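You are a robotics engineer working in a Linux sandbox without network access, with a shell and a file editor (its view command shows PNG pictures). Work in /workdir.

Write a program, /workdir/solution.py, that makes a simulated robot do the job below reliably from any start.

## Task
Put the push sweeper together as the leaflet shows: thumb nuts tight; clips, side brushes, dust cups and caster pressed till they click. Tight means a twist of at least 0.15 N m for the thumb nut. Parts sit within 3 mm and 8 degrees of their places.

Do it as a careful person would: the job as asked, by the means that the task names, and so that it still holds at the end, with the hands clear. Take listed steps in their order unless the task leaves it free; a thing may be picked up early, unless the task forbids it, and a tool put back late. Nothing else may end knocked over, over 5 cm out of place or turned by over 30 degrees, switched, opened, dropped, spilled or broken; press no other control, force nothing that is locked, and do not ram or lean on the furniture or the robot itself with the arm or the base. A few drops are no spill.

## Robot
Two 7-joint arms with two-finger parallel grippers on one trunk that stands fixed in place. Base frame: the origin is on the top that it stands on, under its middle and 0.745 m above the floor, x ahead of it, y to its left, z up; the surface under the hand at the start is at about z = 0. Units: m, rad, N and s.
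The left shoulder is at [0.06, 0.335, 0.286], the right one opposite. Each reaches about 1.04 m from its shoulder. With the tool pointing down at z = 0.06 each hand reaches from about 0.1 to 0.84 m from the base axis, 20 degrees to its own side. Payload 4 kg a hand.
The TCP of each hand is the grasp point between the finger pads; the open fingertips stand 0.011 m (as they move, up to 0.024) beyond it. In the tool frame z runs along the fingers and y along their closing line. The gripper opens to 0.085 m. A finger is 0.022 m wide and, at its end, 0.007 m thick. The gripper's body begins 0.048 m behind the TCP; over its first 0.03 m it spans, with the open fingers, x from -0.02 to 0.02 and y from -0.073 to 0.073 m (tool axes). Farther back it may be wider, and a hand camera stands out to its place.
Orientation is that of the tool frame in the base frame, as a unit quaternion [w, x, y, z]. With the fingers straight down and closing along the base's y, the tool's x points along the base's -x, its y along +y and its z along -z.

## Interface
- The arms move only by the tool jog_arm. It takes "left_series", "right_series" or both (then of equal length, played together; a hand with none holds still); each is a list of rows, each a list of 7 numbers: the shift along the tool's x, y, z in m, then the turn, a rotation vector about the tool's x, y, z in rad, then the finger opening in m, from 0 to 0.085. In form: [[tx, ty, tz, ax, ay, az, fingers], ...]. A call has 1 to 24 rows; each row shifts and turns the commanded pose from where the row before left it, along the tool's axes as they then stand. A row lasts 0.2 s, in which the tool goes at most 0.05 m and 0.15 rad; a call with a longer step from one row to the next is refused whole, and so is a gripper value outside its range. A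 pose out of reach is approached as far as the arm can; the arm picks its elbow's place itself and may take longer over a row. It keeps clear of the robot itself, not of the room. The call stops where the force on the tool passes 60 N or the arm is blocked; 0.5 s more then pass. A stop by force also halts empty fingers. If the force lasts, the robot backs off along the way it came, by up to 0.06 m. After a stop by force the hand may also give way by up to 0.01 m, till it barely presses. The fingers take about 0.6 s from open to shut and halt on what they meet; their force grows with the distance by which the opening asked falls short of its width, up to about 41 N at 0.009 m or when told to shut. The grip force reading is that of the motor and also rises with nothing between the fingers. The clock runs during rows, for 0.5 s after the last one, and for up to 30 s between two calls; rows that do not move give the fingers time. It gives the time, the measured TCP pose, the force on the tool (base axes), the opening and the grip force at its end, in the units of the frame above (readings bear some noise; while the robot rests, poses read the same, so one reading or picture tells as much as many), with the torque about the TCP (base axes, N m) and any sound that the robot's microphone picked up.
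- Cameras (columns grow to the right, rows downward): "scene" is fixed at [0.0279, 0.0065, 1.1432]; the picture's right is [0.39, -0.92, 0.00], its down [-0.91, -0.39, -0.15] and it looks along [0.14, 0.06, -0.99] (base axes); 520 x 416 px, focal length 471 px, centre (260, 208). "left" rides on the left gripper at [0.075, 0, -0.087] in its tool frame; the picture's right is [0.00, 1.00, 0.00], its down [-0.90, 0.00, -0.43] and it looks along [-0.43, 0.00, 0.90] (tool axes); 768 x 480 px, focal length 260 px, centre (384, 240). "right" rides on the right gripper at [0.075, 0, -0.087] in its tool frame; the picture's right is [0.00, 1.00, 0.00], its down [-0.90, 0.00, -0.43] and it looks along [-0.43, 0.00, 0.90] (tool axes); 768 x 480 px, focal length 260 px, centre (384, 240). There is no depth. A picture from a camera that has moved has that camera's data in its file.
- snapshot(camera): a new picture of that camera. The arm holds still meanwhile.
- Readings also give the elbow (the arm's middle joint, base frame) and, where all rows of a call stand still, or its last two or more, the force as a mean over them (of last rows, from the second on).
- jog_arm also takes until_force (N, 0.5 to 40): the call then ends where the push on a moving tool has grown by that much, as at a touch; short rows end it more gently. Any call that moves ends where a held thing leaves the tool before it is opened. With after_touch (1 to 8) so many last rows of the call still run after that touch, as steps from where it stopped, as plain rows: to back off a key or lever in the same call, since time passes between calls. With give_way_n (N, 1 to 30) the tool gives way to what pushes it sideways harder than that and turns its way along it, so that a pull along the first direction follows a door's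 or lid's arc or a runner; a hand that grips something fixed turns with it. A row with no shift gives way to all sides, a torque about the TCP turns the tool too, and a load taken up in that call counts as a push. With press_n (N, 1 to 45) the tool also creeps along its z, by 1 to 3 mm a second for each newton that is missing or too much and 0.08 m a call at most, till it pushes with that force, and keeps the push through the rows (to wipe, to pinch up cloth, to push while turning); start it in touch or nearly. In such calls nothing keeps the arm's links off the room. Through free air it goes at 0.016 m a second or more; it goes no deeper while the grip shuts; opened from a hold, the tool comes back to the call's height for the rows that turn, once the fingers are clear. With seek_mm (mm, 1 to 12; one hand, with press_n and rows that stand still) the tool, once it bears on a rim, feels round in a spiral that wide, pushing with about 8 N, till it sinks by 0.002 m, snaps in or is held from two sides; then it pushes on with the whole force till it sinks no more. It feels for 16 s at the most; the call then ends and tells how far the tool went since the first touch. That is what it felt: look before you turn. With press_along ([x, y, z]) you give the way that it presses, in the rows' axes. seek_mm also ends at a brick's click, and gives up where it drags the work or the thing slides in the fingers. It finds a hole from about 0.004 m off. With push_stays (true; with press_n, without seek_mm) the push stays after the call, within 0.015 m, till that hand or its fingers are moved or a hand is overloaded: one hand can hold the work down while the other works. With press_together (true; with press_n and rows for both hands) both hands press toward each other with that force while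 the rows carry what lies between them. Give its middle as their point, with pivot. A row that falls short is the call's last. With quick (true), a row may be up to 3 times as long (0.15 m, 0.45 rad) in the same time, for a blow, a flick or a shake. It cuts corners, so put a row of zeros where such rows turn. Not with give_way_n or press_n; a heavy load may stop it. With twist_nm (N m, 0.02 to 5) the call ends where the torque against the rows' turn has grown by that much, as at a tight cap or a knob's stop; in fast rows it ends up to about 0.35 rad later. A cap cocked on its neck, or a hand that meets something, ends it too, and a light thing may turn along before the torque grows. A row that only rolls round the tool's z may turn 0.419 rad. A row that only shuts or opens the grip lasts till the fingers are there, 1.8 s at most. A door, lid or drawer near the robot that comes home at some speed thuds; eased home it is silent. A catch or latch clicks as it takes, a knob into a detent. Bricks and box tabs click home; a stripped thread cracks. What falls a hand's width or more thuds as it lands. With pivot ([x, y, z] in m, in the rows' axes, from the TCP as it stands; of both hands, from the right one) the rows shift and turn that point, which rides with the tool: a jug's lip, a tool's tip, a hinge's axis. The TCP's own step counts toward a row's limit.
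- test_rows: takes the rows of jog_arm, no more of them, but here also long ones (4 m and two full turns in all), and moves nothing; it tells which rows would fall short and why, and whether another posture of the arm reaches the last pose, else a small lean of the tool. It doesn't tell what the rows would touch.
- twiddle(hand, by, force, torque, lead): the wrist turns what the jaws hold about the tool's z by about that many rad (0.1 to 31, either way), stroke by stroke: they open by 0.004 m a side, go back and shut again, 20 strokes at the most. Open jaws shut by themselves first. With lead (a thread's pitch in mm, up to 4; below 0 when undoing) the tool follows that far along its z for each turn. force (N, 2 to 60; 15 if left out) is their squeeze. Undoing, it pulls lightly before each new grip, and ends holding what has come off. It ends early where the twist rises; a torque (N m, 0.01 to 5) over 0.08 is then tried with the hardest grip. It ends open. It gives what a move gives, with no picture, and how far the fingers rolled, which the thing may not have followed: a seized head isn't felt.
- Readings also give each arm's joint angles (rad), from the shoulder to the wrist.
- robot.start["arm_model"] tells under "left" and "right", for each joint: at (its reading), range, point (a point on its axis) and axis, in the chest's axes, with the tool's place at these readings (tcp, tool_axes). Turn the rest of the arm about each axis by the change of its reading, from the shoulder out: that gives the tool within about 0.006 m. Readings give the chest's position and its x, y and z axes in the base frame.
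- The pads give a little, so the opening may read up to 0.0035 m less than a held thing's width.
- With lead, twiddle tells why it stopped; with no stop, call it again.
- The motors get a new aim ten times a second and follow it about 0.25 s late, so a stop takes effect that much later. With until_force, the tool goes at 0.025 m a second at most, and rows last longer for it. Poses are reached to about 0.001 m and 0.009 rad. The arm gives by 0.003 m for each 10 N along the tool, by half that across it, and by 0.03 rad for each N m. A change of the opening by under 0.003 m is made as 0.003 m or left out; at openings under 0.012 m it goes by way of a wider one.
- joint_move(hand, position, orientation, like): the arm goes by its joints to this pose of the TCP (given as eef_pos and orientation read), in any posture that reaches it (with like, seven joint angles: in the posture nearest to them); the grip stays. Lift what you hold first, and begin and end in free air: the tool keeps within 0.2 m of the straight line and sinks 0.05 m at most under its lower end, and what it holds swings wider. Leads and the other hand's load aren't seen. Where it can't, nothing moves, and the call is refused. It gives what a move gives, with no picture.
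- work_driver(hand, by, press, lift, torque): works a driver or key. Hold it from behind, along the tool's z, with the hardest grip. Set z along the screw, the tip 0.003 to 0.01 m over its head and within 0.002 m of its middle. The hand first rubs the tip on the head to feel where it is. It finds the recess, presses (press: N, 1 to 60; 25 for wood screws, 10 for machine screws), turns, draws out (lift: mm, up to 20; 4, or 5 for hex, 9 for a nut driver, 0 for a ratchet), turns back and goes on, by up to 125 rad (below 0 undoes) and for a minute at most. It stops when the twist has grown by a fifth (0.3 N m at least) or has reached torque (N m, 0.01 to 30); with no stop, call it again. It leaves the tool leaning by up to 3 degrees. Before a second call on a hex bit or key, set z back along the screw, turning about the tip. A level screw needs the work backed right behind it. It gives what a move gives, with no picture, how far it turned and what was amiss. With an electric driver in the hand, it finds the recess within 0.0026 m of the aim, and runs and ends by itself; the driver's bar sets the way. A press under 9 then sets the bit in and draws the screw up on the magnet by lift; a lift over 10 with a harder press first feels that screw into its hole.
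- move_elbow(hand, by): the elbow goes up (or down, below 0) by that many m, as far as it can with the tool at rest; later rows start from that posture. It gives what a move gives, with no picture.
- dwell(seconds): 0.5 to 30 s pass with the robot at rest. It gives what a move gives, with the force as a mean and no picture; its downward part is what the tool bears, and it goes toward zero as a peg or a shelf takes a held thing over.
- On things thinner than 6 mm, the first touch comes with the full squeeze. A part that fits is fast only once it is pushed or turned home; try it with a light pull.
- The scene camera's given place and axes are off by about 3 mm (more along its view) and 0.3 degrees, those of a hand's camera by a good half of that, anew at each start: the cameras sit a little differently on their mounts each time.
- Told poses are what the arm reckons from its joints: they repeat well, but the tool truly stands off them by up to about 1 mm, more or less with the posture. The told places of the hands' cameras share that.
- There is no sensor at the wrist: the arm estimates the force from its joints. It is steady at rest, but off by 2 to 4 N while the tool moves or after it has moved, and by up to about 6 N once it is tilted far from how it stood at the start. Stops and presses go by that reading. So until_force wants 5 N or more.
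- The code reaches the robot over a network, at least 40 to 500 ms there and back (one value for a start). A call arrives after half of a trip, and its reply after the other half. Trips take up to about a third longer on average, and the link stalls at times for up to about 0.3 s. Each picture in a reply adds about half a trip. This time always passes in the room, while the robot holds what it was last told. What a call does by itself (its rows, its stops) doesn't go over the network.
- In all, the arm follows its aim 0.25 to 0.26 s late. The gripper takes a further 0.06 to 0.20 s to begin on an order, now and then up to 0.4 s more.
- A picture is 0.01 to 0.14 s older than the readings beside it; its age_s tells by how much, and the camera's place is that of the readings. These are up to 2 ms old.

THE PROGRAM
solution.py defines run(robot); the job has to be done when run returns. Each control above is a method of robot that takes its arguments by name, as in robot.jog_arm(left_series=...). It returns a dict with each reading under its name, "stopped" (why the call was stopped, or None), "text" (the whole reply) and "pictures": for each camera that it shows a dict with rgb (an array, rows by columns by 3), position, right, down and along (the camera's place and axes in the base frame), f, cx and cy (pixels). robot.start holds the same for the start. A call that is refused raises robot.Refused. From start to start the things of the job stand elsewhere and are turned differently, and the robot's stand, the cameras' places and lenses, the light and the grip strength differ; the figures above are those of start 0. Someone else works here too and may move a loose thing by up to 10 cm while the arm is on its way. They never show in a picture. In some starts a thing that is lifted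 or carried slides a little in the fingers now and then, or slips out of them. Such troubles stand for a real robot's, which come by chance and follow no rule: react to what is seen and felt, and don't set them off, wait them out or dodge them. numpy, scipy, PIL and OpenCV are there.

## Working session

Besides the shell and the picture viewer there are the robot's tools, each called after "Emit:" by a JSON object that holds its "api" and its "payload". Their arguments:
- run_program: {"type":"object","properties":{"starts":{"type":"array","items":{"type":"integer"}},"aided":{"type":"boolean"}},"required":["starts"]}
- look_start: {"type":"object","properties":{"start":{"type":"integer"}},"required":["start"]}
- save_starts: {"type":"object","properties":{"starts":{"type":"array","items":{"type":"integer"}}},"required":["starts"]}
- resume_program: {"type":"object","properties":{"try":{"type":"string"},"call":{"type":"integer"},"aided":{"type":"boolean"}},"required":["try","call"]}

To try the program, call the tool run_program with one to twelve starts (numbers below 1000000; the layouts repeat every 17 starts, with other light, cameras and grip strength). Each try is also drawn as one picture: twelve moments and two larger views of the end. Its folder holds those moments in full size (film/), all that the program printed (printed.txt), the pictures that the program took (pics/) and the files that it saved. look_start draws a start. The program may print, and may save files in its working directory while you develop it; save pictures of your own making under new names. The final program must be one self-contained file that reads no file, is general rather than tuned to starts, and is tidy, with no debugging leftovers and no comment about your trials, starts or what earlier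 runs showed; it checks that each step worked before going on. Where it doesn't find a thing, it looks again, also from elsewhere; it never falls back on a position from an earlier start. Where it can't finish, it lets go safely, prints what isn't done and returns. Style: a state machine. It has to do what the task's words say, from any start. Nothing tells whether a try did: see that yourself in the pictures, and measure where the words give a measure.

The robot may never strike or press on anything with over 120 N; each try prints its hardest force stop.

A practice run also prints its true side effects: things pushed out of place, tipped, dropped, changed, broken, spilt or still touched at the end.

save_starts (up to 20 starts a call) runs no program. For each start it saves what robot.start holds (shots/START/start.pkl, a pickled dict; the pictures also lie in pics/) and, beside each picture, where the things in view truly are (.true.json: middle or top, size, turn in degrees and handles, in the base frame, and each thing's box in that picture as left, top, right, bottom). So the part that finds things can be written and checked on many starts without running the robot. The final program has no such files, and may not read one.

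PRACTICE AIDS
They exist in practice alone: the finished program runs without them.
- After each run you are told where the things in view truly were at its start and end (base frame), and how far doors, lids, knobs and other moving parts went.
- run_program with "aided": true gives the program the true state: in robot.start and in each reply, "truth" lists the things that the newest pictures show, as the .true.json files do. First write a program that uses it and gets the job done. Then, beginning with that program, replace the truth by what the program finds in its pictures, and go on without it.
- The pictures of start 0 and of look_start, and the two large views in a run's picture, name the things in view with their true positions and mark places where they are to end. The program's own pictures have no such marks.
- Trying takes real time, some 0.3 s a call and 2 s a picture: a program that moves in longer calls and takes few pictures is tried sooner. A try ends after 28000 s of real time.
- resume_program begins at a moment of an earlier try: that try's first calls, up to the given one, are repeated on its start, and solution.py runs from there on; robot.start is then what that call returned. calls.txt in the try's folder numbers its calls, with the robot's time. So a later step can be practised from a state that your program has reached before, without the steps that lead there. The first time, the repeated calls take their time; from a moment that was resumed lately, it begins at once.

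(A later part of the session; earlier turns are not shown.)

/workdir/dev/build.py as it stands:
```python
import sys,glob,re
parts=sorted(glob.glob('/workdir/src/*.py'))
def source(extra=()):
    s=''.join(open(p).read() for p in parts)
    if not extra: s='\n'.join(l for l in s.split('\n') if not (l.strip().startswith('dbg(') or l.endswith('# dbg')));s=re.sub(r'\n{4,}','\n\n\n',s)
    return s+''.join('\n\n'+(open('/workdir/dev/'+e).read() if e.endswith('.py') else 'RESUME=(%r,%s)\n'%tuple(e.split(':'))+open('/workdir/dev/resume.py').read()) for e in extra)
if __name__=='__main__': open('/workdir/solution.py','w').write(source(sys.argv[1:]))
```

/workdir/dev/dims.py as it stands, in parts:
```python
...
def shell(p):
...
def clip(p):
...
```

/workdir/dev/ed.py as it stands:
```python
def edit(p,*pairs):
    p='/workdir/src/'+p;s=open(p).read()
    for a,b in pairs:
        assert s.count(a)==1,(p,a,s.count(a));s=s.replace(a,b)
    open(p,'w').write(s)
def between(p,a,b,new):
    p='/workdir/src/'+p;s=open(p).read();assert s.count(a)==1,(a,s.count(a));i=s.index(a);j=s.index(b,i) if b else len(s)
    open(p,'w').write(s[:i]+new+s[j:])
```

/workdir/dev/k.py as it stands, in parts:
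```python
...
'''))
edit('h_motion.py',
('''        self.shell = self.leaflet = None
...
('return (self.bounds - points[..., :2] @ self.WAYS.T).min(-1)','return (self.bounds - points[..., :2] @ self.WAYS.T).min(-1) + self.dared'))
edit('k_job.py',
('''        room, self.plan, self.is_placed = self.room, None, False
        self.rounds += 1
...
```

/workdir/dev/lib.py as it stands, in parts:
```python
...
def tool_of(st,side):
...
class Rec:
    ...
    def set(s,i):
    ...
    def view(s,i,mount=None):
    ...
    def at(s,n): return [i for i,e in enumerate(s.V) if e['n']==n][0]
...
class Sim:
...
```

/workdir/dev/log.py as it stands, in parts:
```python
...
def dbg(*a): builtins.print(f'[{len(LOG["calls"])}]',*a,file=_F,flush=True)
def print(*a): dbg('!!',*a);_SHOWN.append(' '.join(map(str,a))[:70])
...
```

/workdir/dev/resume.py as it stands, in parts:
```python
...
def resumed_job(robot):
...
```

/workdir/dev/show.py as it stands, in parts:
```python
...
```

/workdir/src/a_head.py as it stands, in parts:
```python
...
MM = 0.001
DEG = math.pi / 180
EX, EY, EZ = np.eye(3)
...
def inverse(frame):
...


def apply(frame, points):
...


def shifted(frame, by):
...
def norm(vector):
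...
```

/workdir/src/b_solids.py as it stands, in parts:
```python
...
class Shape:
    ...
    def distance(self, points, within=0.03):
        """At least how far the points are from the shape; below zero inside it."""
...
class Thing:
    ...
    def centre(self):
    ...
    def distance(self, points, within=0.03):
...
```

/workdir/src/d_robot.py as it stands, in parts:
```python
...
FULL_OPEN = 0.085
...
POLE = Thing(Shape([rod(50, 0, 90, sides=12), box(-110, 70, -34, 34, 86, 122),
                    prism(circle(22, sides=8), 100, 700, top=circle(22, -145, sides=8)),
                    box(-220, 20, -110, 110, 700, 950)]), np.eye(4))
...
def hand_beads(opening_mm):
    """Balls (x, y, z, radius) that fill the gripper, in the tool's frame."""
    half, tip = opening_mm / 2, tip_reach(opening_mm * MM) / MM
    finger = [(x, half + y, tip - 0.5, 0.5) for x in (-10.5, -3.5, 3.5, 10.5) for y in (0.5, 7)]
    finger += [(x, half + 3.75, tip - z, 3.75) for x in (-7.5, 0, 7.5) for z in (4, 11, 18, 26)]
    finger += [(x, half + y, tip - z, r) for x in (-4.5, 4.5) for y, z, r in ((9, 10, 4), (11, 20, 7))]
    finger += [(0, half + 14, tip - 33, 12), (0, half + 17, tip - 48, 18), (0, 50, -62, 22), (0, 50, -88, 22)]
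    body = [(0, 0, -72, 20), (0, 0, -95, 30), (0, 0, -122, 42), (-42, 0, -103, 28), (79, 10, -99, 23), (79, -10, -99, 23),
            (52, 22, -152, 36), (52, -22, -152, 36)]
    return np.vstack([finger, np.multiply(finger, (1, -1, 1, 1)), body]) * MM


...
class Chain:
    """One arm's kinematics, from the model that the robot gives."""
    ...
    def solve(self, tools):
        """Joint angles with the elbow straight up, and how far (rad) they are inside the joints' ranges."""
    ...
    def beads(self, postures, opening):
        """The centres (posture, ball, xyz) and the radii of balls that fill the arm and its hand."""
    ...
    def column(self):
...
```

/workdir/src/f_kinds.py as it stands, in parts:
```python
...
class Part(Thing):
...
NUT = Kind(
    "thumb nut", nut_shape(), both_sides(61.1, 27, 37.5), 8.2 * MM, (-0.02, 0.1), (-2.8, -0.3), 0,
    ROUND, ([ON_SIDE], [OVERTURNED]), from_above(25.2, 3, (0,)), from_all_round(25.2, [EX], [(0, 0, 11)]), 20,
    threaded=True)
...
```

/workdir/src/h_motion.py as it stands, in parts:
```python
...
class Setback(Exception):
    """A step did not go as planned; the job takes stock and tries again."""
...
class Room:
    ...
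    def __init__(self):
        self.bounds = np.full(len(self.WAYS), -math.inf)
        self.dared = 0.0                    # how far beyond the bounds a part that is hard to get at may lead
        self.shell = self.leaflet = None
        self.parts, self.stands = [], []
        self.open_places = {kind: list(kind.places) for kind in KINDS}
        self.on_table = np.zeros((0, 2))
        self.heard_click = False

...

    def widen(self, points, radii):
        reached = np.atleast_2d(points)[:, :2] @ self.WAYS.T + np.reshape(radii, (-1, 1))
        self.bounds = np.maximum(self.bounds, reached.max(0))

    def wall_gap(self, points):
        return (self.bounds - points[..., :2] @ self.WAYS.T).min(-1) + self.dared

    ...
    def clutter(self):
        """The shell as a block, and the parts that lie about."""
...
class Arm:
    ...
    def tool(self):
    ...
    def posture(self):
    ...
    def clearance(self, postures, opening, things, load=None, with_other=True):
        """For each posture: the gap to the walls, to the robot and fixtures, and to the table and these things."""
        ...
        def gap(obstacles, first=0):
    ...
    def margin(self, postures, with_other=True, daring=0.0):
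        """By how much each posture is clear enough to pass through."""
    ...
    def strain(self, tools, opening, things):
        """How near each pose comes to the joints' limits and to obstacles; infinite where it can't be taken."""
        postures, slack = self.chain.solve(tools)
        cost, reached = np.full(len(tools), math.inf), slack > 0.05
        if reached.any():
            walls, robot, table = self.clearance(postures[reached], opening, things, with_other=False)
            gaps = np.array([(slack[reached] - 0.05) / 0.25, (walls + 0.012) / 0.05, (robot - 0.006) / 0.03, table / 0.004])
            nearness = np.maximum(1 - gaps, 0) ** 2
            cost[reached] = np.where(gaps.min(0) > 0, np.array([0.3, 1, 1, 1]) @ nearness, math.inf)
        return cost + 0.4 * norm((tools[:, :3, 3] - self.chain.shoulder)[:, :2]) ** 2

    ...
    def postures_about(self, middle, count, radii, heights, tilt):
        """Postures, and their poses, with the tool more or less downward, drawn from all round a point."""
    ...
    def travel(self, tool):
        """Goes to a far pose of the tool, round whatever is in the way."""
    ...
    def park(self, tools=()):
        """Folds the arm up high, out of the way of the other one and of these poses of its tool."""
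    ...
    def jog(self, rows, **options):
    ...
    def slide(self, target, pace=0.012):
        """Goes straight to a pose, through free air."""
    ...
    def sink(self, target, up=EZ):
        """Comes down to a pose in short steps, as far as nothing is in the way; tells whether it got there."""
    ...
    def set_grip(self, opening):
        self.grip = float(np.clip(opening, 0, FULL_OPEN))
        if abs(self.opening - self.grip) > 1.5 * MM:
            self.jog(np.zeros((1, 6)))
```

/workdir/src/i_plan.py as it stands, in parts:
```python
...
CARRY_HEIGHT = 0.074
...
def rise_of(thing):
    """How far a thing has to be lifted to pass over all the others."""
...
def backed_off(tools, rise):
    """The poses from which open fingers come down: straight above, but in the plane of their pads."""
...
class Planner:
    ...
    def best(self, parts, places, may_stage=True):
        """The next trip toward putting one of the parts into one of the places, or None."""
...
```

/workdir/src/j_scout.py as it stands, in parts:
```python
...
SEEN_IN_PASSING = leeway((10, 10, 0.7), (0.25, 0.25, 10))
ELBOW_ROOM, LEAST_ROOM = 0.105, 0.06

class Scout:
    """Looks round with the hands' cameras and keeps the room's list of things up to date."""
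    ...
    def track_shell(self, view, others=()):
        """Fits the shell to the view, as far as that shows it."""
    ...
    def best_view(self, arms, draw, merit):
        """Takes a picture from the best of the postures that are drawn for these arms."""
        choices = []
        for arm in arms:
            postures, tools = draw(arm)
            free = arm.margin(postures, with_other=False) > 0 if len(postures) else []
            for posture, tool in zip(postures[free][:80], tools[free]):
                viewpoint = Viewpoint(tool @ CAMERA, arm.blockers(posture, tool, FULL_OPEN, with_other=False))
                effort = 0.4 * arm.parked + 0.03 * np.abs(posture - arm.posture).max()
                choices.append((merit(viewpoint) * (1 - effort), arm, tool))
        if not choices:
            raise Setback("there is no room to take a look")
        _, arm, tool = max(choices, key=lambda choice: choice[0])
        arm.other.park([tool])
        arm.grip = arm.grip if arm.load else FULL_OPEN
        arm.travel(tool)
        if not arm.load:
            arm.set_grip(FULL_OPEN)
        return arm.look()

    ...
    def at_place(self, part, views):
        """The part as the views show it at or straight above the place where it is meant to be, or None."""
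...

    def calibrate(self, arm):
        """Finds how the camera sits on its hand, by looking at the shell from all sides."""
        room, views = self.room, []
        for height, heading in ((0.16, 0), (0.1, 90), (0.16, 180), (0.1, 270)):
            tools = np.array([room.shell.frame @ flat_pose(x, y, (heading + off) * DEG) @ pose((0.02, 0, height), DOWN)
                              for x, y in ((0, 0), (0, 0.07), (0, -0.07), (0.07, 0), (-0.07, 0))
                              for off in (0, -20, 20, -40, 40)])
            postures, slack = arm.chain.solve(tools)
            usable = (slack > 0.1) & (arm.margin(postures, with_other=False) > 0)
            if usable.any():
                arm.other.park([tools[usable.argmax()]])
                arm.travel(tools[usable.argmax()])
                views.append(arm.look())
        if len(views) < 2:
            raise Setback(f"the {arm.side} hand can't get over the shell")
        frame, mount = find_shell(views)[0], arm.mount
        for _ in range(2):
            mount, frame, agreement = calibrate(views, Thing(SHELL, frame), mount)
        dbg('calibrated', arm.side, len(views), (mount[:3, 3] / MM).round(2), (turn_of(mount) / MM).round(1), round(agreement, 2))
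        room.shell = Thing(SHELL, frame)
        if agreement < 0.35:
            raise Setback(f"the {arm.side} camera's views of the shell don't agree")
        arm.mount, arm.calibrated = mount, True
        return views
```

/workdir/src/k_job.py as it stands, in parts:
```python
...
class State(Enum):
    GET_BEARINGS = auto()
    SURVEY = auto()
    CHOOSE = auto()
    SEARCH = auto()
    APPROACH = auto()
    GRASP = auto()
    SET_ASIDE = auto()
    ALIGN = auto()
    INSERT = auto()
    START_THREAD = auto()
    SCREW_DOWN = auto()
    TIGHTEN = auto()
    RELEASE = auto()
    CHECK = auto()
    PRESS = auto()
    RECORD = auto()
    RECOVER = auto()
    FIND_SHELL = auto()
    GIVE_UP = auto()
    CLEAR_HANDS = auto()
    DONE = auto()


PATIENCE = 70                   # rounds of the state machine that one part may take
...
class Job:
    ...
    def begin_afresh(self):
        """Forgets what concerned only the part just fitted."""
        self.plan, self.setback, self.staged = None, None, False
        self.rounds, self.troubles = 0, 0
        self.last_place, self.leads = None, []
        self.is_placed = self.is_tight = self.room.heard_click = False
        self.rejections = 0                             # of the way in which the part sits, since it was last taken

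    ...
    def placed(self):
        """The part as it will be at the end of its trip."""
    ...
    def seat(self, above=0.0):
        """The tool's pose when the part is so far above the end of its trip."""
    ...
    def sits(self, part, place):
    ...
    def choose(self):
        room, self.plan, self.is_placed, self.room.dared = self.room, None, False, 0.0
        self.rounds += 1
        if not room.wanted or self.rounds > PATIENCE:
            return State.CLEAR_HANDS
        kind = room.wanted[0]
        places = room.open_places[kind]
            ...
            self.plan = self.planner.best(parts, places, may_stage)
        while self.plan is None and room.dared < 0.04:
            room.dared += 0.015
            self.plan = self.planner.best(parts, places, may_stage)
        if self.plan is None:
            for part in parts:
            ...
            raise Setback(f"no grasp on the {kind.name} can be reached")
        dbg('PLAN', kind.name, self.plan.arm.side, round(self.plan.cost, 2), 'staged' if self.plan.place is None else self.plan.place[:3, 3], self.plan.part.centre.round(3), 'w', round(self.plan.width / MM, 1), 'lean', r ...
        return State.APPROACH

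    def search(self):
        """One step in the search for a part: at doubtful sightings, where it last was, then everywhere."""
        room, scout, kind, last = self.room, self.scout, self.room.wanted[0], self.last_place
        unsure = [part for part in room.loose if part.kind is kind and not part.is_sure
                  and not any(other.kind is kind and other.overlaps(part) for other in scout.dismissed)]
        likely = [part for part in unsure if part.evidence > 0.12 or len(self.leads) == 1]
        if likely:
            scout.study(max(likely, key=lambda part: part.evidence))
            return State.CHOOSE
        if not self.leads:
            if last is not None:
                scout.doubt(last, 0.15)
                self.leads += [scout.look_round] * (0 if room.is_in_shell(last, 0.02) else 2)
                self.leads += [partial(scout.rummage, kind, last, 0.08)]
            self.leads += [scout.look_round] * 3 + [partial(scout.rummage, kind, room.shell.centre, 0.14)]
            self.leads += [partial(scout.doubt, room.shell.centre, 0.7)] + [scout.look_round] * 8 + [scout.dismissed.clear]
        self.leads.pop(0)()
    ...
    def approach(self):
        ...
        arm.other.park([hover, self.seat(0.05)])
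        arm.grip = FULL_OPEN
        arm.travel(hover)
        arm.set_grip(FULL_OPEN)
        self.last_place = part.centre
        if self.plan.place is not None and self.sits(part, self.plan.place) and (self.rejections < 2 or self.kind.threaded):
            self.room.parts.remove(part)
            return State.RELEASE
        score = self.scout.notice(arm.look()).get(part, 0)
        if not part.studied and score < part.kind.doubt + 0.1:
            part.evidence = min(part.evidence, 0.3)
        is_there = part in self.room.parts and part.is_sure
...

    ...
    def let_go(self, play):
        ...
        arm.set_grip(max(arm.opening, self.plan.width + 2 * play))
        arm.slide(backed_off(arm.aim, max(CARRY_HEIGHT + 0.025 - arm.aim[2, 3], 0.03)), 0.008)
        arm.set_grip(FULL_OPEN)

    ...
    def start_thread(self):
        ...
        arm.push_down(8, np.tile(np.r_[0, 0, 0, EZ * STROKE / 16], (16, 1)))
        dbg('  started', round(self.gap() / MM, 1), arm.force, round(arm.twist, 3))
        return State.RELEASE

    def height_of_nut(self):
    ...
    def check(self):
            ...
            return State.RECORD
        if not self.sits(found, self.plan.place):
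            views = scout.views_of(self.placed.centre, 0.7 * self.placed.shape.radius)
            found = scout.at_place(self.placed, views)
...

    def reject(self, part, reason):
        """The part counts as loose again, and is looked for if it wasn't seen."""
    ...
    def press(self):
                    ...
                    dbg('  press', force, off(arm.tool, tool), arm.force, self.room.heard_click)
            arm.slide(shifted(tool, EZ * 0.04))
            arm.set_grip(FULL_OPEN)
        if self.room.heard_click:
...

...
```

```bash
cd /workdir/dev && python - <<'EOF'
from ed import *
edit('d_robot.py',("(0, half + 17, tip - 48, 18), (0, 50, -62, 22), (0, 50, -88, 22)]","(0, half + 17, tip - 48, 18)]\n    finger += [(0, 43 + half / 6, z, 22) for z in (-62, -88)]"))
EOF
python t48.py 021_start38 189 large | cut -c1-180;python t48.py 021_start45 250 comb | grep -A9 ^right| cut -c1-180; python show.py '021_start38' '' 188 227 | cut -c1-180; python show.py '021_start42' '' | grep -B8 -A8 'falls short' | cut -c1-200
```

```text
shell [ 0.267 -0.047  0.023] bounds [0.726 0.727 0.561 0.514 0.365 0.2   0.2   0.328 0.504 0.599 0.686 0.717]
large gear [ 0.042 -0.465  0.019] 1 False [ 0. -0.  1.] 1.7470945961052358
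left 2136 pass reach,walls,robot,table [ 457 1809    0 1491] all 0
  best robot [ 0.349  0.091 -0.024  0.001] z [-0.601 -0.372 -0.707] y [ 0.526 -0.85   0.   ] [ 1.312  1.237  0.     0.649 -0.838  1.143 -1.545]
right 2136 pass reach,walls,robot,table [ 213  321 1445 1140] all 0
  best reach [-0.031  0.025  0.017  0.   ] z [-0.707 -0.022 -0.707] y [ 0.03 -1.    0.  ] [-0.541  0.572 -0.     2.504  0.538  0.842  0.048]
  best walls [ 0.061 -0.018  0.034  0.001] z [-0.688  0.162 -0.707] y [-0.229 -0.973 -0.   ] [-0.742  0.574 -0.     2.412  0.448  0.924  0.095]
right 480 pass reach,walls,robot,table [303 480  58 357] all 8
  best reach [0.085 0.101 0.001 0.001] z [ 0.38   0.597 -0.707] y [-0.844  0.537  0.   ] [ 1.667  0.688 -0.     1.984 -1.186 -0.489 -2.506]
  best walls [0.069 0.101 0.001 0.001] z [ 0.38   0.597 -0.707] y [-0.844  0.537  0.   ] [ 1.667  0.699 -0.     1.986 -1.163 -0.494 -2.532]
  best robot [0.043 0.1   0.005 0.001] z [ 0.38   0.597 -0.707] y [-0.844  0.537  0.   ] [ 1.679  0.698 -0.     2.006 -1.144 -0.507 -2.565]
  best table [0.029 0.1   0.003 0.001] z [ 0.38   0.597 -0.707] y [-0.844  0.537  0.   ] [ 1.682  0.702 -0.     2.013 -1.131 -0.513 -2.584]
## 021_start38
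[189] CHECK 392.6
[190] placed large gear 1 [0.59 0.73] [0.02 0.01 0.49] [0.2 0.5 6.2]
[190] RECORD 392.6
[190] CHOOSE 392.6
[190] PLAN large gear right 4.51 staged [0.042 -0.465 0.019] w 14.0 lean 45 45
[190] APPROACH 392.6
[194] notice ['thumb n0.49^', 'wheel0.48']
[194] seen 0 False [0. 0. 0.] [0. 0. 0.]
[194] CHOOSE 406.1
[194] SEARCH 406.1
[201] located large gear 0.78 [0.045 -0.464 0.019] up [-0.003 0.001 1.]
[201] CHOOSE 428.1
[201] PLAN large gear right 4.42 staged [0.045 -0.464 0.019] w 14.0 lean 45 45
[201] APPROACH 428.1
[203] notice ['large g0.55', 'wheel0.52', 'thumb n0.40^']
[203] seen 0.55 True [0. 0. 0.] [0. 0. 0.]
[203] GRASP 436.5
[205] close 0.8 [1.09 0.78 0.01] [-0. 0. 0.5]
[214] width 14.0 missed [0.39 0.21 0.08] [-0. 0.1 -0.1] [2. -1.4 2.9]
[215] SET_ASIDE 450.9
[218] load 0.72 0.73 [0. 0. -0.1] 0.6 14.0
[218] missed caster [0.25 -0.312 0.011] 0.04
[218] notice ['side br0.55', 'caster0.40^']
[227] notice ['large g0.77', 'side br0.66', 'roller0.49', 'caster0.40^']
[227] CHOOSE 468.6
[227] PLAN large gear right 0.5 [0.061 -0.087 0.011] [0.36 -0.27 0.019] w 14.0 lean 0 0
[227] APPROACH 468.6
[237] placed large gear 1 [0.78 0.77] [-0.28 -0.1 0.46] [0.8 1. 0.9]
[237] RECORD 474.1
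[237] CHOOSE 474.1
[237] PLAN large gear left 5.02 staged [0.065 0.421 0.019] w 14.0 lean 45 45
[237] APPROACH 474.1
[239] REFUSED left [-0.236 -0.154 0.024 1.374 0.003 1.925 0.] [-0.792 0.584 0. 2.373 0.228 0.965 0.059] [0.074 0.426 0.109] other [-0.251 -0.155 0.016 1.375 0. 1.925 0.005] (array([0.022, 0.052, 0.073
[240] REFUSED left [-0.482 0.216 0.054 1.876 0.108 1.443 0.044] [-0.792 0.584 0. 2.373 0.228 0.965 0.059] [0.074 0.426 0.109] other [-0.25 -0.154 0.014 1.374 0.002 1.925 0.003] (array([0.086, 0.088, 0
[241] REFUSED left [-0.62 0.401 0.052 2.122 0.161 1.204 0.068] [-0.792 0.584 0. 2.373 0.228 0.965 0.059] [0.074 0.426 0.109] other [-0.25 -0.154 0.014 1.374 0.002 1.925 0.003] (array([0.066, 0.064, 0.
[243] !! APPROACH: the left hand falls short of its aim
[243] RECOVER 490.4
[245] notice ['large g0.68', 'thumb n0.82']
[245] CHOOSE 491.9
[245] PLAN large gear left 5.04 staged [0.064 0.422 0.019] w 14.0 lean 45 45
[245] APPROACH 491.9
[245] REFUSED left [-0.714 0.466 0.098 2.339 0.183 1.089 0.141] [-0.781 0.582 0. 2.379 0.237 0.959 0.059] [0.073 0.427 0.109] other [-0.25 -0.154 0.014 1.374 0.002 1.925 0.003] (array([0.046, 0.045, 0
[247] !! APPROACH: the left hand falls short of its aim
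[247] RECOVER 497.9
[249] notice ['large g0.78', 'dust cu0.46^', 'thumb n0.43^']
[249] CHOOSE 499.4
[258] located large gear 0.63 [0.064 0.421 0.018] up [-0.001 0.001 1.]
[258] CHOOSE 534.4
[258] PLAN large gear left 5.1 staged [0.064 0.421 0.018] w 14.0 lean 45 45
[258] APPROACH 534.4
[258] REFUSED left [-0.969 0.29 0.059 2.222 0.201 1.042 -2.826] [-0.796 0.584 0. 2.376 0.23 0.963 0.057] [0.073 0.426 0.109] other [-0.25 -0.154 0.016 1.374 0.002 1.925 0.003] (array([0. , 0.008, 0.00
```

```bash
cd /workdir/dev && python show.py '021_start42' '' 258 300 | cut -c1-150 | grep -v "notice\|REFUSED" | head -30; cat t30.py; python t30.py 021_start42 238 241 242 243 | cut -c1-600; grep -c REFUSED ../runs/021_*/log.txt
```

```text
## 021_start42
[258] located large gear 0.63 [0.064 0.421 0.018] up [-0.001 0.001 1.]
[258] CHOOSE 534.4
[258] PLAN large gear left 5.1 staged [0.064 0.421 0.018] w 14.0 lean 45 45
[258] APPROACH 534.4
[265] seen 0.56 True [0. 0. 0.] [0. 0. 0.]
[265] GRASP 552.9
[268] close 0.67 [-2.89 -0.99 0.23] [-0. 0. 0.4]
[277] width 13.6 missed [0.15 -0.68 -0.09] [-0.2 0.2 -0.1] [1.6 3.5 -1.]
[278] SET_ASIDE 568.6
[283] load 0.66 0.66 [-0. 0.3 1.] 0.4 13.6
[292] CHOOSE 589.5
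[298] located large gear 0.61 [0.203 -0.109 0.02] up [-0.001 -0.004 1.]
[298] CHOOSE 604.4
[298] PLAN large gear left 0.63 [0.061 0.087 0.011] [0.203 -0.109 0.02] w 14.0 lean 10 10
[298] APPROACH 604.4
[300] seen 0.73 True [0. 0. 0.] [0. 0. 0.]
[300] GRASP 611.4
from lib import *
r=Rec(sys.argv[1]);C=r.log['calls']
print({s:np.array(r.log['start']['arm_model'][s]['range']).round(2).tolist() for s in('left',)})
for n in map(int,sys.argv[2:]):
    c,a,rep=C[n-1];side=a.get('hand') or a.get('camera') or ('left' if 'left_series' in a else 'right')
    if c=="snapshot": print(n,c);continue
    T=tool_of(rep,side)
    print(n,c,{k:(v if 'series' not in k else (len(v),np.round(v[0],4).tolist())) for k,v in a.items()},'q',np.round(rep[side+'_joint angles'],2),'p',T[:3,3].round(4),'yaw',round(yaw_of(T)/DEG,1),'F',rep[side+'_wrist_force'],'M',rep[side+'_moment'],'w',rep[side+'_width'],[l for l in rep['text'].split('\n') if not l.startswith(('left','right','chest','time'))])
{'left': [[-3.05, 3.05], [-2.2, 2.2], [-3.05, 3.05], [0.03, 2.53], [-3.05, 3.05], [-2.04, 2.04], [-3.05, 3.05]]}
238 joint_move {'hand': 'right', 'position': [0.4167460282101303, -0.18397071878729543, 0.3102687335090492], 'orientation': [-0.05642124294081478, 0.9722629913972225, -0.2243037143256779, -0.03477301603316333], 'like': [0.2791003061004253, 0.19514254473338738, 0.001, 1.63837046979579, -0.137, 1.3167833122657195, -0.6965]} q [ 0.28  0.19  0.    1.64 -0.14  1.32 -0.69] p [ 0.417 -0.184  0.31 ] yaw -25.4 F [-1.2, 0.1, -3.5] M [0.13, -0.19, -0.2] w 0.0851 []
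241 joint_move {'hand': 'left', 'position': [0.17060662460301912, 0.4776196845759064, 0.16200986523008015], 'orientation': [0.03381469383366105, 0.9244984131700289, 0.23891132997990266, -0.29509426787768755], 'like': [-0.637121410374317, 0.39981025786366375, 0.027, 2.1245497599786574, 0.16817354081919672, 1.2038536852614508, 0.05144135172383857]} q [-0.62  0.4   0.05  2.12  0.16  1.2   0.07] p [0.171 0.478 0.162] yaw 30.5 F [3.1, 4.2, -1.5] M [-0.58, 0.54, 0.09] w 0.0851 []
242 jog_arm {'left_series': (11, [-0.0055, 0.0004, 0.0096, -0.0081, -0.0171, 0.0014, 0.085])} q [-0.72  0.56  0.1   2.36  0.19  0.97  0.12] p [0.081 0.43  0.112] yaw 30.5 F [1.8, 3.0, -0.5] M [-0.61, 0.37, 0.17] w 0.0851 []
243 jog_arm {'left_series': (1, [-0.0032, -0.0, 0.0075, -0.0031, -0.0115, 0.004, 0.085])} q [-0.72  0.56  0.1   2.36  0.19  0.97  0.12] p [0.081 0.43  0.112] yaw 30.4 F [1.7, 3.1, -0.5] M [-0.62, 0.36, 0.18] w 0.0851 []
../runs/021_start38/log.txt:0
../runs/021_start42/log.txt:9
../runs/021_start43/log.txt:1
../runs/021_start44/log.txt:0
../runs/021_start45/log.txt:12
../runs/021_start57/log.txt:0
```

```bash
cd /workdir/dev && cat > t51.py <<'EOF'
from lib import *
r=Rec(sys.argv[1]);C=r.log['calls'];r.set(0)
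for n in map(int,sys.argv[2:]):
    c,a,rep=C[n-1];side=a.get('hand') or a.get('camera') or ('left' if 'left_series' in a else 'right')
    arm=r.arms[side];q=np.array(rep[side+'_joint angles']);w=rep[side+'_width']
    cs,rad=arm.chain.beads(q[None],w);cs=cs[0]
    out=[]
    for nm,t,first in (('col',arm.chain.column(),5),('ocol',arm.other.chain.column(),0),('pole',POLE,0)):
        g=(t.distance(cs,0.2)-rad)[first:];k=g.argmin()+first;out.append(f'{nm} {g.min()/MM:.0f} {(apply(inverse(tool_of(rep,side)),cs[k])/MM).round()}')
    f=norm(cs[:5,None]-cs[None,12:])-rad[:5,None]-rad[12:]
    print(n,c,round(w/MM),tool_of(rep,side)[:3,3].round(3),out,'fold',round(f.min()/MM))
EOF
python t51.py 021_start42 242 243 246 247 259 260 261 262 263 264 265 266 267 268 269 272 275 276 277 278; grep REFUSED ../runs/021_start4[35]/log.txt | cut -c1-420 | head -8
```

```text
242 jog_arm 85 [0.081 0.43  0.112] ['col 7 [-11.  49.  11.]', 'ocol 591 [-198.   57. -199.]', 'pole 203 [-198.   57. -199.]'] fold 97
243 jog_arm 85 [0.081 0.43  0.112] ['col 7 [-11.  49.  11.]', 'ocol 591 [-198.   57. -199.]', 'pole 203 [-198.   57. -199.]'] fold 97
246 jog_arm 85 [0.081 0.43  0.141] ['col 8 [-11.  49.  11.]', 'ocol 584 [-189.   59. -175.]', 'pole 196 [-189.   59. -175.]'] fold 80
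247 jog_arm 85 [0.081 0.43  0.141] ['col 8 [-11.  49.  11.]', 'ocol 584 [-188.   58. -175.]', 'pole 196 [-188.   58. -175.]'] fold 80
259 joint_move 85 [0.097 0.471 0.125] ['col 55 [-10. -49.  11.]', 'ocol 586 [ -81. -205. -191.]', 'pole 198 [ -81. -205. -191.]'] fold 115
260 joint_move 85 [0.087 0.447 0.115] ['col 52 [-11.  49.  11.]', 'ocol 592 [-187.  -96. -198.]', 'pole 204 [-187.  -96. -198.]'] fold 104
261 joint_move 85 [0.08  0.436 0.112] ['col 24 [-10.  50.  11.]', 'ocol 594 [-205.  -22. -201.]', 'pole 206 [-205.  -22. -201.]'] fold 97
262 joint_move 85 [0.077 0.43  0.11 ] ['col 11 [-11.  49.  11.]', 'ocol 594 [-204.   16. -202.]', 'pole 206 [-204.   16. -202.]'] fold 96
263 jog_arm 85 [0.076 0.429 0.11 ] ['col 8 [-10.  50.  11.]', 'ocol 595 [-202.   29. -202.]', 'pole 207 [-202.   29. -202.]'] fold 96
264 jog_arm 85 [0.076 0.429 0.11 ] ['col 8 [-10.  50.  11.]', 'ocol 595 [-202.   29. -203.]', 'pole 207 [-202.   29. -203.]'] fold 96
../runs/021_start43/log.txt:[1056] REFUSED right [ 0.916  0.651 -0.058  2.168  1.529 -0.674 -0.464] [ 1.276  0.69  -0.029  1.944  1.168  0.123  0.232] [0.238 0.198 0.059] other [-0.222 -0.155  0.035  1.377  0.005  1.922 -0.003] (array([0.113, 0.112, 0.111, 0.11 , 0.108, 0.107, 0.105, 0.103, 0.101]), array([0.029, 0.047, 0.042, 0.035, 0.027, 0.039, 0.028, 0.035, 0.035]), array([0.078, 0.063, 0.051, 0.041, 0.034, 0.03 
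../runs/021_start45/log.txt:[294] REFUSED right [ 1.066  0.909  0.028  1.21  -0.452  1.168  2.026] [ 1.415  1.033 -0.     1.195  0.427  1.502  0.362] [0.256 0.1   0.074] other [ 0.035 -0.159  0.028  1.379  0.007  1.92  -0.009] (array([0.131, 0.132, 0.134, 0.135, 0.133, 0.131, 0.128, 0.125, 0.122]), array([ 0.033,  0.026,  0.027,  0.029,  0.037,  0.029,  0.036,  0.026, -0.   ]), array([0.081, 0.06 , 0.044, 0.034, 0.02
../runs/021_start45/log.txt:[295] REFUSED right [ 1.229  0.976 -0.014  1.197  0.009  1.34   1.178] [ 1.415  1.033 -0.     1.195  0.427  1.502  0.362] [0.256 0.1   0.074] other [ 0.035 -0.159  0.028  1.379  0.007  1.92  -0.009] (array([0.134, 0.133, 0.132, 0.13 , 0.129, 0.127, 0.126, 0.124, 0.122]), array([ 0.025,  0.039,  0.032,  0.024,  0.036,  0.038,  0.025,  0.012, -0.   ]), array([0.027, 0.026, 0.027, 0.029, 0.03
../runs/021_start45/log.txt:[296] REFUSED right [ 1.309  1.005 -0.03   1.197  0.232  1.422  0.757] [ 1.415  1.033 -0.     1.195  0.427  1.502  0.362] [0.256 0.1   0.074] other [ 0.035 -0.159  0.028  1.379  0.007  1.92  -0.009] (array([0.13 , 0.129, 0.128, 0.127, 0.126, 0.125, 0.124, 0.123, 0.122]), array([ 0.037,  0.035,  0.036,  0.032,  0.026,  0.019,  0.013,  0.006, -0.   ]), array([0.032, 0.035, 0.038, 0.041, 0.04
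../runs/021_start45/log.txt:[297] REFUSED right [ 1.353  1.019 -0.035  1.197  0.346  1.464  0.553] [ 1.415  1.033 -0.     1.195  0.427  1.502  0.362] [0.256 0.1   0.074] other [ 0.035 -0.159  0.028  1.379  0.007  1.92  -0.009] (array([0.127, 0.126, 0.126, 0.125, 0.125, 0.124, 0.123, 0.123, 0.122]), array([ 0.026,  0.022,  0.019,  0.016,  0.013,  0.009,  0.006,  0.003, -0.   ]), array([0.045, 0.047, 0.049, 0.051, 0.05
../runs/021_start45/log.txt:[340] REFUSED right [ 1.068  1.127  0.005  0.738 -0.309  1.55   2.328] [ 1.197  0.952 -0.     0.921 -0.193  1.297  1.753] [0.239 0.283 0.132] other [ 1.264 -0.155 -0.028  1.375 -0.005  1.922  0.014] (array([0.051, 0.056, 0.062, 0.068, 0.074, 0.08 , 0.087, 0.094, 0.095]), array([ 0.016,  0.014,  0.012,  0.011,  0.01 ,  0.001, -0.008, -0.017, -0.026]), array([0.077, 0.08 , 0.084, 0.089, 0.09
../runs/021_start45/log.txt:[341] REFUSED right [ 1.138  1.04   0.021  0.829 -0.269  1.428  2.049] [ 1.197  0.952 -0.     0.921 -0.193  1.297  1.753] [0.239 0.283 0.132] other [ 1.262 -0.155 -0.028  1.375 -0.005  1.922  0.014] (array([0.073, 0.077, 0.08 , 0.083, 0.087, 0.09 , 0.094, 0.096, 0.095]), array([ 0.009,  0.005,  0.001, -0.004, -0.008, -0.013, -0.017, -0.022, -0.026]), array([0.094, 0.097, 0.1  , 0.103, 0.10
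../runs/021_start45/log.txt:[344] REFUSED left [ 1.26  -0.138 -0.033  1.292 -0.005  1.988  0.01 ] [ 0.022 -0.121 -0.     0.782  0.011  1.783 -0.003] [0.401 0.324 0.714] other [ 1.159  0.955 -0.087  0.922 -0.122  1.286  1.724] (array([-0.015, -0.018, -0.02 , -0.021, -0.021, -0.02 , -0.018, -0.016, -0.012]), array([-0.001, -0.008,  0.007,  0.013,  0.044,  0.082,  0.083,  0.084,  0.084]), array([0.345, 0.345, 0.345, 0.3Traceback (most recent call last):
  File "/workdir/dev/t51.py", line 5, in <module>
    arm=r.arms[side];q=np.array(rep[side+'_joint angles']);w=rep[side+'_width']
                                ~~~^^^^^^^^^^^^^^^^^^^^^^
KeyError: 'left_joint angles'
```

```bash
cd /workdir/dev && python - <<'EOF'
from ed import *
edit('h_motion.py',
("""        self.dared = 0.0                    # how far beyond the bounds a part that is hard to get at may lead
""","""        self.hoped = 0.0                    # how far beyond the bounds a plan may count on room, to be felt for
        self.walled = np.zeros(len(self.WAYS), bool)        # the ways in which a wall has been felt
"""),
("""    def widen(self, points, radii):
        reached = np.atleast_2d(points)[:, :2] @ self.WAYS.T + np.reshape(radii, (-1, 1))
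        self.bounds = np.maximum(self.bounds, reached.max(0))
""","""    def extents(self, centres, radii):
        \"\"\"How far a set of balls reaches in each of the ways.\"\"\"
        return (np.atleast_2d(centres)[..., :2] @ self.WAYS.T + np.reshape(radii, (-1, 1))).max(-2)

    def widen(self, centres, radii):
        self.bounds = np.maximum(self.bounds, self.extents(centres, radii))
"""),
("return (self.bounds - points[..., :2] @ self.WAYS.T).min(-1) + self.dared","return (self.bounds + self.hoped * ~self.walled - points[..., :2] @ self.WAYS.T).min(-1)"),
("(robot - 0.006) / 0.03","(robot - 0.009) / 0.03"),
)
edit('j_scout.py',
("ELBOW_ROOM, LEAST_ROOM = 0.105, 0.06","ELBOW_ROOM, LEAST_ROOM, WALL_GAP = 0.105, 0.06, 0.02"),
("""    def calibrate(self, arm):""","""    def feel_along(self, k, needs, farthest):
        \"\"\"Feels outward with a hand, in one of the room's ways and near a point, for as much room as is needed.\"\"\"
        room, choices = self.room, []
        way, limbs = np.r_[room.WAYS[k], 0], slice(Chain.LIMB_BEADS)
        for arm in self.arms:
            postures, starts = arm.postures_about(farthest + way * (room.bounds[k] - needs[k]), 6000, (0, 0.2), (0.1, 0.3), 1.1)
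            depths = needs[k] + WALL_GAP - room.extents(*arm.chain.beads(postures, FULL_OPEN))[:, k]
            usable = (starts[:, :3, 2] @ way > 0.3) & (arm.margin(postures, with_other=False) > 0)
            for depth, start in sorted(zip(depths[usable], starts[usable]), key=lambda choice: choice[0])[:60]:
                path, slack = arm.chain.solve(np.array([shifted(start, way * by) for by in np.linspace(0, depth, 6)]))
                centres, radii = arm.chain.beads(path[-1:], FULL_OPEN)
                gaps = arm.clearance(path, FULL_OPEN, room.clutter(), with_other=False)[1:]
                if slack.min() > 0.2 and np.min(gaps) > 0.025 and all(room.extents(centres[0, limbs], radii[limbs]) < room.bounds):
                    lacking = np.maximum(needs - np.maximum(room.bounds, room.extents(centres[0], radii - WALL_GAP)), 0)
                    choices.append((lacking.sum() + 0.1 * depth, arm, start, shifted(start, way * depth)))
        if not choices:
            room.walled[k] = True
            raise Setback("no hand can feel for more room")
        _, arm, start, end = min(choices, key=lambda choice: choice[0])
        arm.other.park([start, end])
        arm.travel(start)
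        if not arm.sink(end, -way):
            room.walled |= room.WAYS @ room.WAYS[k] > 0.9
        centres, radii = arm.chain.beads(arm.posture[None], arm.opening)
        room.widen(centres[0], radii - WALL_GAP)
        dbg('  felt', arm.side, way, 'from', start[:3, 3], 'to', end[:3, 3], 'got', arm.tool[:3, 3], 'z', start[:3, 2], room.walled[k])
        arm.slide(start)

    def calibrate(self, arm):"""))
edit('k_job.py',
("    SEARCH = auto()\n","    SEARCH = auto()\n    FEEL_FOR_ROOM = auto()\n"),
("room, self.plan, self.is_placed, self.room.dared = self.room, None, False, 0.0","room, self.plan, self.is_placed = self.room, None, False"),
("""        while self.plan is None and room.dared < 0.04:
            room.dared += 0.015
            self.plan = self.planner.best(parts, places, may_stage)
""","""        while self.plan is None and room.hoped < 0.15:
            room.hoped = 1.4 * room.hoped + 0.015
            self.plan = self.planner.best(parts, places, may_stage)
        is_cramped, room.hoped = room.hoped > 0, 0.0
"""),
("""round(math.acos(np.clip(-self.seat()[2, 2], -1, 1)) / DEG))
        return State.APPROACH
""","""round(math.acos(np.clip(-self.seat()[2, 2], -1, 1)) / DEG))
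        return State.FEEL_FOR_ROOM if is_cramped else State.APPROACH

    def feel_for_room(self):
        \"\"\"The trip takes the arm where it is not known to be free of walls: a hand goes there first, gently.\"\"\"
        room, chain, part = self.room, self.arm.chain, self.plan.part
        take = part.frame @ self.plan.grasp
        tools = np.array([take, backed_off(take, rise_of(part)), self.seat(), self.seat(CARRY_HEIGHT)])
        centres, radii = chain.beads(chain.solve(tools)[0], self.plan.width + 2 * self.plan.play)
        needs = room.extents(centres, radii).max(0)
        k = np.argmax(needs - room.bounds)
        if needs[k] < room.bounds[k] + 0.008:
            return State.APPROACH
        self.rounds += 1
        if room.walled[k] or self.rounds > PATIENCE:
            return State.CHOOSE
        self.scout.feel_along(k, needs, centres.reshape(-1, 3)[np.argmax(centres[..., :2] @ room.WAYS[k] + radii)])
        return State.FEEL_FOR_ROOM
"""),
("""        arm.grip = FULL_OPEN
        arm.travel(hover)
        arm.set_grip(FULL_OPEN)
        self.last_place = part.centre
""","""        is_roomy = arm.clearance(arm.chain.solve(hover[None])[0], FULL_OPEN, [], with_other=False)[1][0] > 0.015
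        arm.set_grip(FULL_OPEN if is_roomy else self.plan.width + 2 * self.plan.play)
        arm.travel(hover)
        self.last_place = part.centre
"""),
)
EOF
grep -n "dared\|set_grip" ../src/*.py
```

```text
../src/h_motion.py:361:    def set_grip(self, opening):
../src/j_scout.py:151:            arm.set_grip(FULL_OPEN)
../src/k_job.py:215:        arm.set_grip(FULL_OPEN if is_roomy else self.plan.width + 2 * self.plan.play)
../src/k_job.py:244:        arm.set_grip(0)
../src/k_job.py:307:        arm.set_grip(max(arm.opening, self.plan.width + 2 * play))
../src/k_job.py:309:        arm.set_grip(FULL_OPEN)
../src/k_job.py:383:        arm.set_grip(0)
../src/k_job.py:391:        arm.set_grip(self.plan.width + 2 * WIDE_PLAY)
../src/k_job.py:473:            arm.set_grip(0)
../src/k_job.py:481:            arm.set_grip(FULL_OPEN)
../src/k_job.py:535:                arm.set_grip(arm.opening + 2 * CLOSE_PLAY)
```

```bash
cd /workdir/dev && python - <<'EOF'
from ed import *
edit('h_motion.py',
("""            self.jog(np.zeros((1, 6)))""","""            self.jog(np.zeros((1, 6)))

    def can_open_wide(self, posture):
        return self.clearance(posture[None], FULL_OPEN, [], with_other=False)[1][0] > 0.014

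    def open_wide(self):
        \"\"\"Opens an empty hand fully, unless the robot's own body is in the way.\"\"\"
        if not self.load and self.can_open_wide(self.posture):
            self.set_grip(FULL_OPEN)"""))
edit('j_scout.py',
("""        arm.grip = arm.grip if arm.load else FULL_OPEN
        arm.travel(tool)
        if not arm.load:
            arm.set_grip(FULL_OPEN)
""","""        arm.travel(tool)
        arm.open_wide()
"""))
edit('k_job.py',
("""        is_roomy = arm.clearance(arm.chain.solve(hover[None])[0], FULL_OPEN, [], with_other=False)[1][0] > 0.015
        arm.set_grip(FULL_OPEN if is_roomy else self.plan.width + 2 * self.plan.play)
        arm.travel(hover)
""","""        if not arm.can_open_wide(arm.chain.solve(hover[None])[0][0]):
            arm.set_grip(self.plan.width + 2 * self.plan.play)
        arm.travel(hover)
        arm.open_wide()
"""),
("""0.03)), 0.008)
        arm.set_grip(FULL_OPEN)""","""0.03)), 0.008)
        arm.open_wide()"""),
("""            arm.slide(shifted(tool, EZ * 0.04))
            arm.set_grip(FULL_OPEN)""","""            arm.slide(shifted(tool, EZ * 0.04))
            arm.open_wide()"""),
# nut that has not caught
("""        dbg('  started', round(self.gap() / MM, 1), arm.force, round(arm.twist, 3))
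""","""        dbg('  started', round(self.gap() / MM, 1), arm.force, round(arm.twist, 3))
        self.has_slid_down = self.gap() < 3.5 * MM
"""),
("self.is_placed = self.is_tight = self.room.heard_click = False","self.is_placed = self.is_tight = self.has_slid_down = self.room.heard_click = False"),
("""        if not self.sits(found, self.plan.place):
            views =""","""        if self.has_slid_down:
            overturned = scout.at_place(self.placed.at(self.placed.frame @ NUT.rests[-1]), [view])
            if overturned and overturned.score > 0.85 * (found.score if found else 0):
                self.has_slid_down = False
                return self.reject(overturned, "the thumb nut is upside down")
        if not self.sits(found, self.plan.place):
            views ="""),
("""                return State.RELEASE
            has_resisted = math.isfinite(free_turn)
""","""                return State.RELEASE
            has_resisted = math.isfinite(free_turn)
        self.rounds += PATIENCE // 4
"""))
EOF
cat > t52.py <<'EOF'
from lib import *
r=Rec('021_start57')
for run,ns in (('021_start57',(549,552)),('021_start38',(547,755)),('021_start43',(483,750))):
  r=Rec(run)
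  for n in ns:
    i=min(range(len(r.V)),key=lambda i:abs(r.V[i]['n']-n));v=r.view(i);sc=Scout(r.room,list(r.arms.values()))
    sc.track_shell(v)
    p=min((Part(NUT.shape,r.room.shell.frame@pl,NUT) for pl in NUT.places),key=lambda p:norm(p.centre-v.arm.tool[:3,3]))
    print(run,v.n);sc.at_place(p,[v]);print(sc.at_place(p.at(p.frame@NUT.rests[-1]),[v]) is not None)
EOF
python t52.py
```

```text
021_start57 549
  placed thumb nut 1 [0.4  0.44] [0.1  0.17 7.55] [ 0.5  0.2 -0.3]
  placed thumb nut 1 [0.8 0.8] [-0.09  0.32  0.67] [-0.1  0.5 -0.9]
True
021_start57 552
  placed thumb nut 1 [0.34 0.69] [ 0.   -0.23 -4.62] [-0.4  0.5  0.5]
  placed thumb nut 1 [0.71 0.72] [-0.14 -0.17  0.61] [ 0.1  0.4 -0.4]
True
021_start38 547
  placed thumb nut 1 [0.27 0.92] [0.05 0.07 5.73] [ 0.1 -0.   0.1]
  placed thumb nut 1 [0.36 0.36] [-0.05 -0.1   1.63] [-0.4  0.3  0.1]
False
021_start38 755
  placed thumb nut 1 [0.25 0.86] [ 0.15 -0.11  5.55] [0.7 0.1 0.2]
  placed thumb nut 1 [0.32 0.49] [-0.14 -0.35 -9.41] [-0.5  0.  -0.1]
True
021_start43 483
  placed thumb nut 1 [0.3  0.77] [0.21 0.1  5.38] [-0.2  0.  -0.1]
  placed thumb nut 1 [0.31 0.43] [-0.21  0.17 -9.21] [-0.1  0.1  0. ]
True
021_start43 750
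  placed thumb nut 1 [0.28 0.9 ] [ 0.1  -0.16  5.56] [-0.2  0.1  0.1]
  placed thumb nut 1 [0.35 0.53] [-0.11 -0.11 -9.43] [ 0.3  0.2 -0.1]
True
```

```bash
cd /workdir/dev && sed -n 60,120p lib.py; cat resume.py; cat t25.py
```

```text
TN={'comb':'lint comb','roller':'brush roller','wheel':'sweeper wheel','clip':'axle clip','cover':'gear cover','caster':'ball caster'}
def label(im,v,p,scale=1,off=(0,0),col=(255,255,0)):
    q=(v.project(p.centre)-off)*scale;cv2.putText(im,f'{p.kind.name[:7]} {p.score:.2f}',(int(q[0])-25,int(q[1])-14),0,0.38,col,1,cv2.LINE_AA)

class Sim:
    "kinematic stand-in: joint_move and jog only"
    Refused=RuntimeError
    def __init__(s,start): s.start=start;s.ch={k:Chain(start,k) for k in('left','right')};s.st=dict(start);s.n=0
    def put(s,side,q):
        T=s.ch[side].forward(np.array(q)[None])[1][0];x,y,z,w=Rotation.from_matrix(T[:3,:3]).as_quat()
        s.st.update({side+'_joint angles':list(q),side+'_eef_pos':T[:3,3],side+'_orientation':[w,x,y,z],'stopped':None,'text':''});s.n+=1;return dict(s.st)
    def joint_move(s,hand,position,orientation,like): return s.put(hand,like)
    def jog_arm(s,**a):
        side='left' if 'left_series' in a else 'right';T=tool_of(s.st,side);q=np.array(s.st[side+'_joint angles'])
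        for r in a[side+'_series']:
            T=T@pose(r[:3],turn(r[3:6]))
            for _ in range(5):
                F=s.ch[side].forward(np.vstack([q,q+np.eye(7)*1e-4]))[1];e=lambda A:np.r_[A[:3,3]-F[0,:3,3],turn_of(A@inverse(F[0]))]
                q=q+np.linalg.pinv(np.array([e(f) for f in F[1:]]).T/1e-4)@e(T)
        s.st[side+'_width']=r[6];return s.put(side,q)
import json as _json
class _Rb:
    def __init__(s,robot,start): s.r=robot;s.start=start
    def __getattr__(s,k): return getattr(s.r,k)
def resumed_job(robot):
    run_,n=RESUME;log=pickle.load(open(f'/workdir/runs/{run_}/log.pkl','rb'))
    reading=dict(log['start'])
    for c,a,r in log['calls'][:n]: reading.update(r)
    LOG['start']=log['start'];LOG['calls']+=log['calls'][:n]
    job=Job(_Rb(robot,reading));room=job.room;K={k.name:k for k in KINDS}
    e=next(e for e in log['views'] if e['n']>n)
    room.shell,room.leaflet=Thing(SHELL,e['shell']),Thing(LEAFLET,e['leaflet'])
    room.parts=[Part(K[k].shape,f,K[k],*t) for k,f,*t in e['parts']]
    room.bounds,room.on_table=e['bounds'],e['on_table'];room.stands=[Thing(K[k].stand,f) for k,f in e['stands']]
    for k in KINDS: room.open_places[k]=[p for p in k.places if not any(q.fitted and q.kind is k and norm(q.frame[:3,3]-p[:3,3])<0.005 for q in room.parts)]
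    for a in job.arms:
        vs=[v for v in log['views'] if v['side']==a.side and v['n']<=e['n']]
        a.mount,a.calibrated=[v for v in log['views'] if v['side']==a.side][-1]['mount'],True
        def T(r,s=a.side): w,x,y,z=r[s+'_orientation'];return pose(r[s+'_eef_pos'],Rotation.from_quat([x,y,z,w]).as_matrix())
        a.camera_offsets=[np.array(v['pos'])-apply(T(v['reading']),CAMERA[:3,3]) for v in vs]
        a.grip=a.opening
    job.scout.surroundings=LEAST_ROOM
    return job
def _run(robot): resumed_job(robot).run(State.CHOOSE)
from lib import *
import lib;lib.dbg=lambda *a:None
# trips needed from every rest, at random spots
r=Rec(sys.argv[1]);r.set(20);room=r.room;arms=list(r.arms.values());pl=Planner(room,arms);base=list(room.parts);rng=np.random.default_rng(int(sys.argv[2]))
for a in arms:a.load=None
for kind in [k for k in KINDS if len(sys.argv)<4 or k.name[:4] in sys.argv[3:]]:
  for ri,rest in enumerate(kind.rests):
    room.parts=[p for p in base if KINDS.index(p.kind)>KINDS.index(kind) and p.score>0.5]+[Part(k.shape,p,k,True) for k in KINDS[:KINDS.index(kind)] for p in k.places]
    for p in room.parts:p.evidence=1
    spots=pl.free_spots(Part(kind.shape,rest,kind));f=spots[rng.integers(len(spots))]@spun(EZ*rng.uniform(0,1))@rest
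    part=Part(kind.shape,f,kind,evidence=1);out=[];t=time.time()
    for n in range(5):
        room.parts.append(part);plan=pl.best([part],kind.places[:1],n==0);room.parts.remove(part)
        if not plan: out.append('NONE');break
        T=part.frame@plan.grasp;T2=(room.shell.frame if plan.place is not None else np.eye(4))@plan.goal@plan.grasp
        out.append(f"{plan.arm.side[0]} {plan.cost:.1f} w{plan.width/MM:.0f} {math.acos(-T[2,2]*.9999)/DEG:.0f}>{math.acos(-T2[2,2]*.9999)/DEG:.0f}")
        if plan.place is not None: break
        fr,rs,_=landings(kind);k=np.argmin([norm(f[2,:3]-plan.goal[2,:3]) for f in fr]);part=Part(kind.shape,plan.goal@inverse(fr[k])@rs[k],kind,evidence=1)
    print(kind.name,ri,' | '.join(out),round(time.time()-t))
```

```bash
cd /workdir/dev && cat > t53.py <<'EOF'
from lib import *
import lib
exec(open('resume.py').read())
LOG={'calls':[]}
def job_at(run,n):
    global RESUME
    RESUME=(run,n);log=pickle.load(open(f'/workdir/runs/{run}/log.pkl','rb'));reading=dict(log['start'])
    for c,a,r in log['calls'][:n]: reading.update(r)
    return resumed_job(Sim(reading))
if __name__=='__main__':
    job=job_at(sys.argv[1],int(sys.argv[2]));room=job.room
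    if len(sys.argv)>3:
        room.parts=[p for p in room.parts if not(p.kind is NUT and p.centre[0]>0)];room.open_places[NUT]=NUT.places[:1]
    for p in room.loose: p.studied=p.is_sure
    s=State.CHOOSE;t=time.time()
    while s in(State.CHOOSE,State.FEEL_FOR_ROOM):
        print(s,round(time.time()-t));s=getattr(job,s.name.lower())()
    print(s,job.robot.n,round(time.time()-t))
    p=job.plan;hover=backed_off(p.part.frame@p.grasp,rise_of(p.part));job.arm.other.park([hover,job.seat(0.05)]);print(job.arm.can_open_wide(job.arm.chain.solve(hover[None])[0][0]))
    job.arm.set_grip(p.width+2*p.play);job.arm.travel(hover);print(job.arm.clearance(job.arm.posture[None],job.arm.opening,[]),job.robot.n)
EOF
python t53.py 021_start57 501 x; python t53.py 021_start38 190; python t53.py 021_start45 249; python t53.py 021_start42 237
```

```text
State.CHOOSE 0
PLAN thumb nut left 4.65 staged [-0.137 -0.019  0.008] w 25.2 lean 30 30
State.FEEL_FOR_ROOM 7
State.CHOOSE 0
PLAN large gear right 4.34 staged [ 0.042 -0.465  0.019] w 14.0 lean 45 45
State.FEEL_FOR_ROOM 4
  felt right [ 0.065 -0.998  0.   ] from [ 0.287 -0.525  0.107] to [ 0.291 -0.588  0.107] got [ 0.291 -0.587  0.107] z [-0.267 -0.416 -0.87 ] False
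State.FEEL_FOR_ROOM 6
State.APPROACH 21 6
True
(array([0.037]), array([0.04]), array([0.084])) 23
State.CHOOSE 0
State.SEARCH 0 0
State.CHOOSE 0
PLAN large gear left 5.35 staged [0.065 0.421 0.019] w 14.0 lean 45 45
State.APPROACH 0 2
False
(array([0.059]), array([0.015]), array([0.084])) 4Traceback (most recent call last):
  File "/workdir/dev/t53.py", line 17, in <module>
    print(s,round(time.time()-t));s=getattr(job,s.name.lower())()
                                    ~~~~~~~~~~~~~~~~~~~~~~~~~~~^^
  File "/workdir/src/k_job.py", line 186, in feel_for_room
    self.scout.feel_along(k, needs, centres.reshape(-1, 3)[np.argmax(centres[..., :2] @ room.WAYS[k] + radii)])
    ~~~~~~~~~~~~~~~~~~~~~^^^^^^^^^^^^^^^^^^^^^^^^^^^^^^^^^^^^^^^^^^^^^^^^^^^^^^^^^^^^^^^^^^^^^^^^^^^^^^^^^^^^^^
  File "/workdir/src/j_scout.py", line 247, in feel_along
    raise Setback("no hand can feel for more room")
lib.Setback: no hand can feel for more room
Traceback (most recent call last):
  File "/workdir/dev/t53.py", line 19, in <module>
    p=job.plan;hover=backed_off(p.part.frame@p.grasp,rise_of(p.part));job.arm.other.park([hover,job.seat(0.05)]);print(job.arm.can_open_wide(job.arm.chain.solve(hover[None])[0][0]))
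                                ^^^^^^
AttributeError: 'NoneType' object has no attribute 'part'
```

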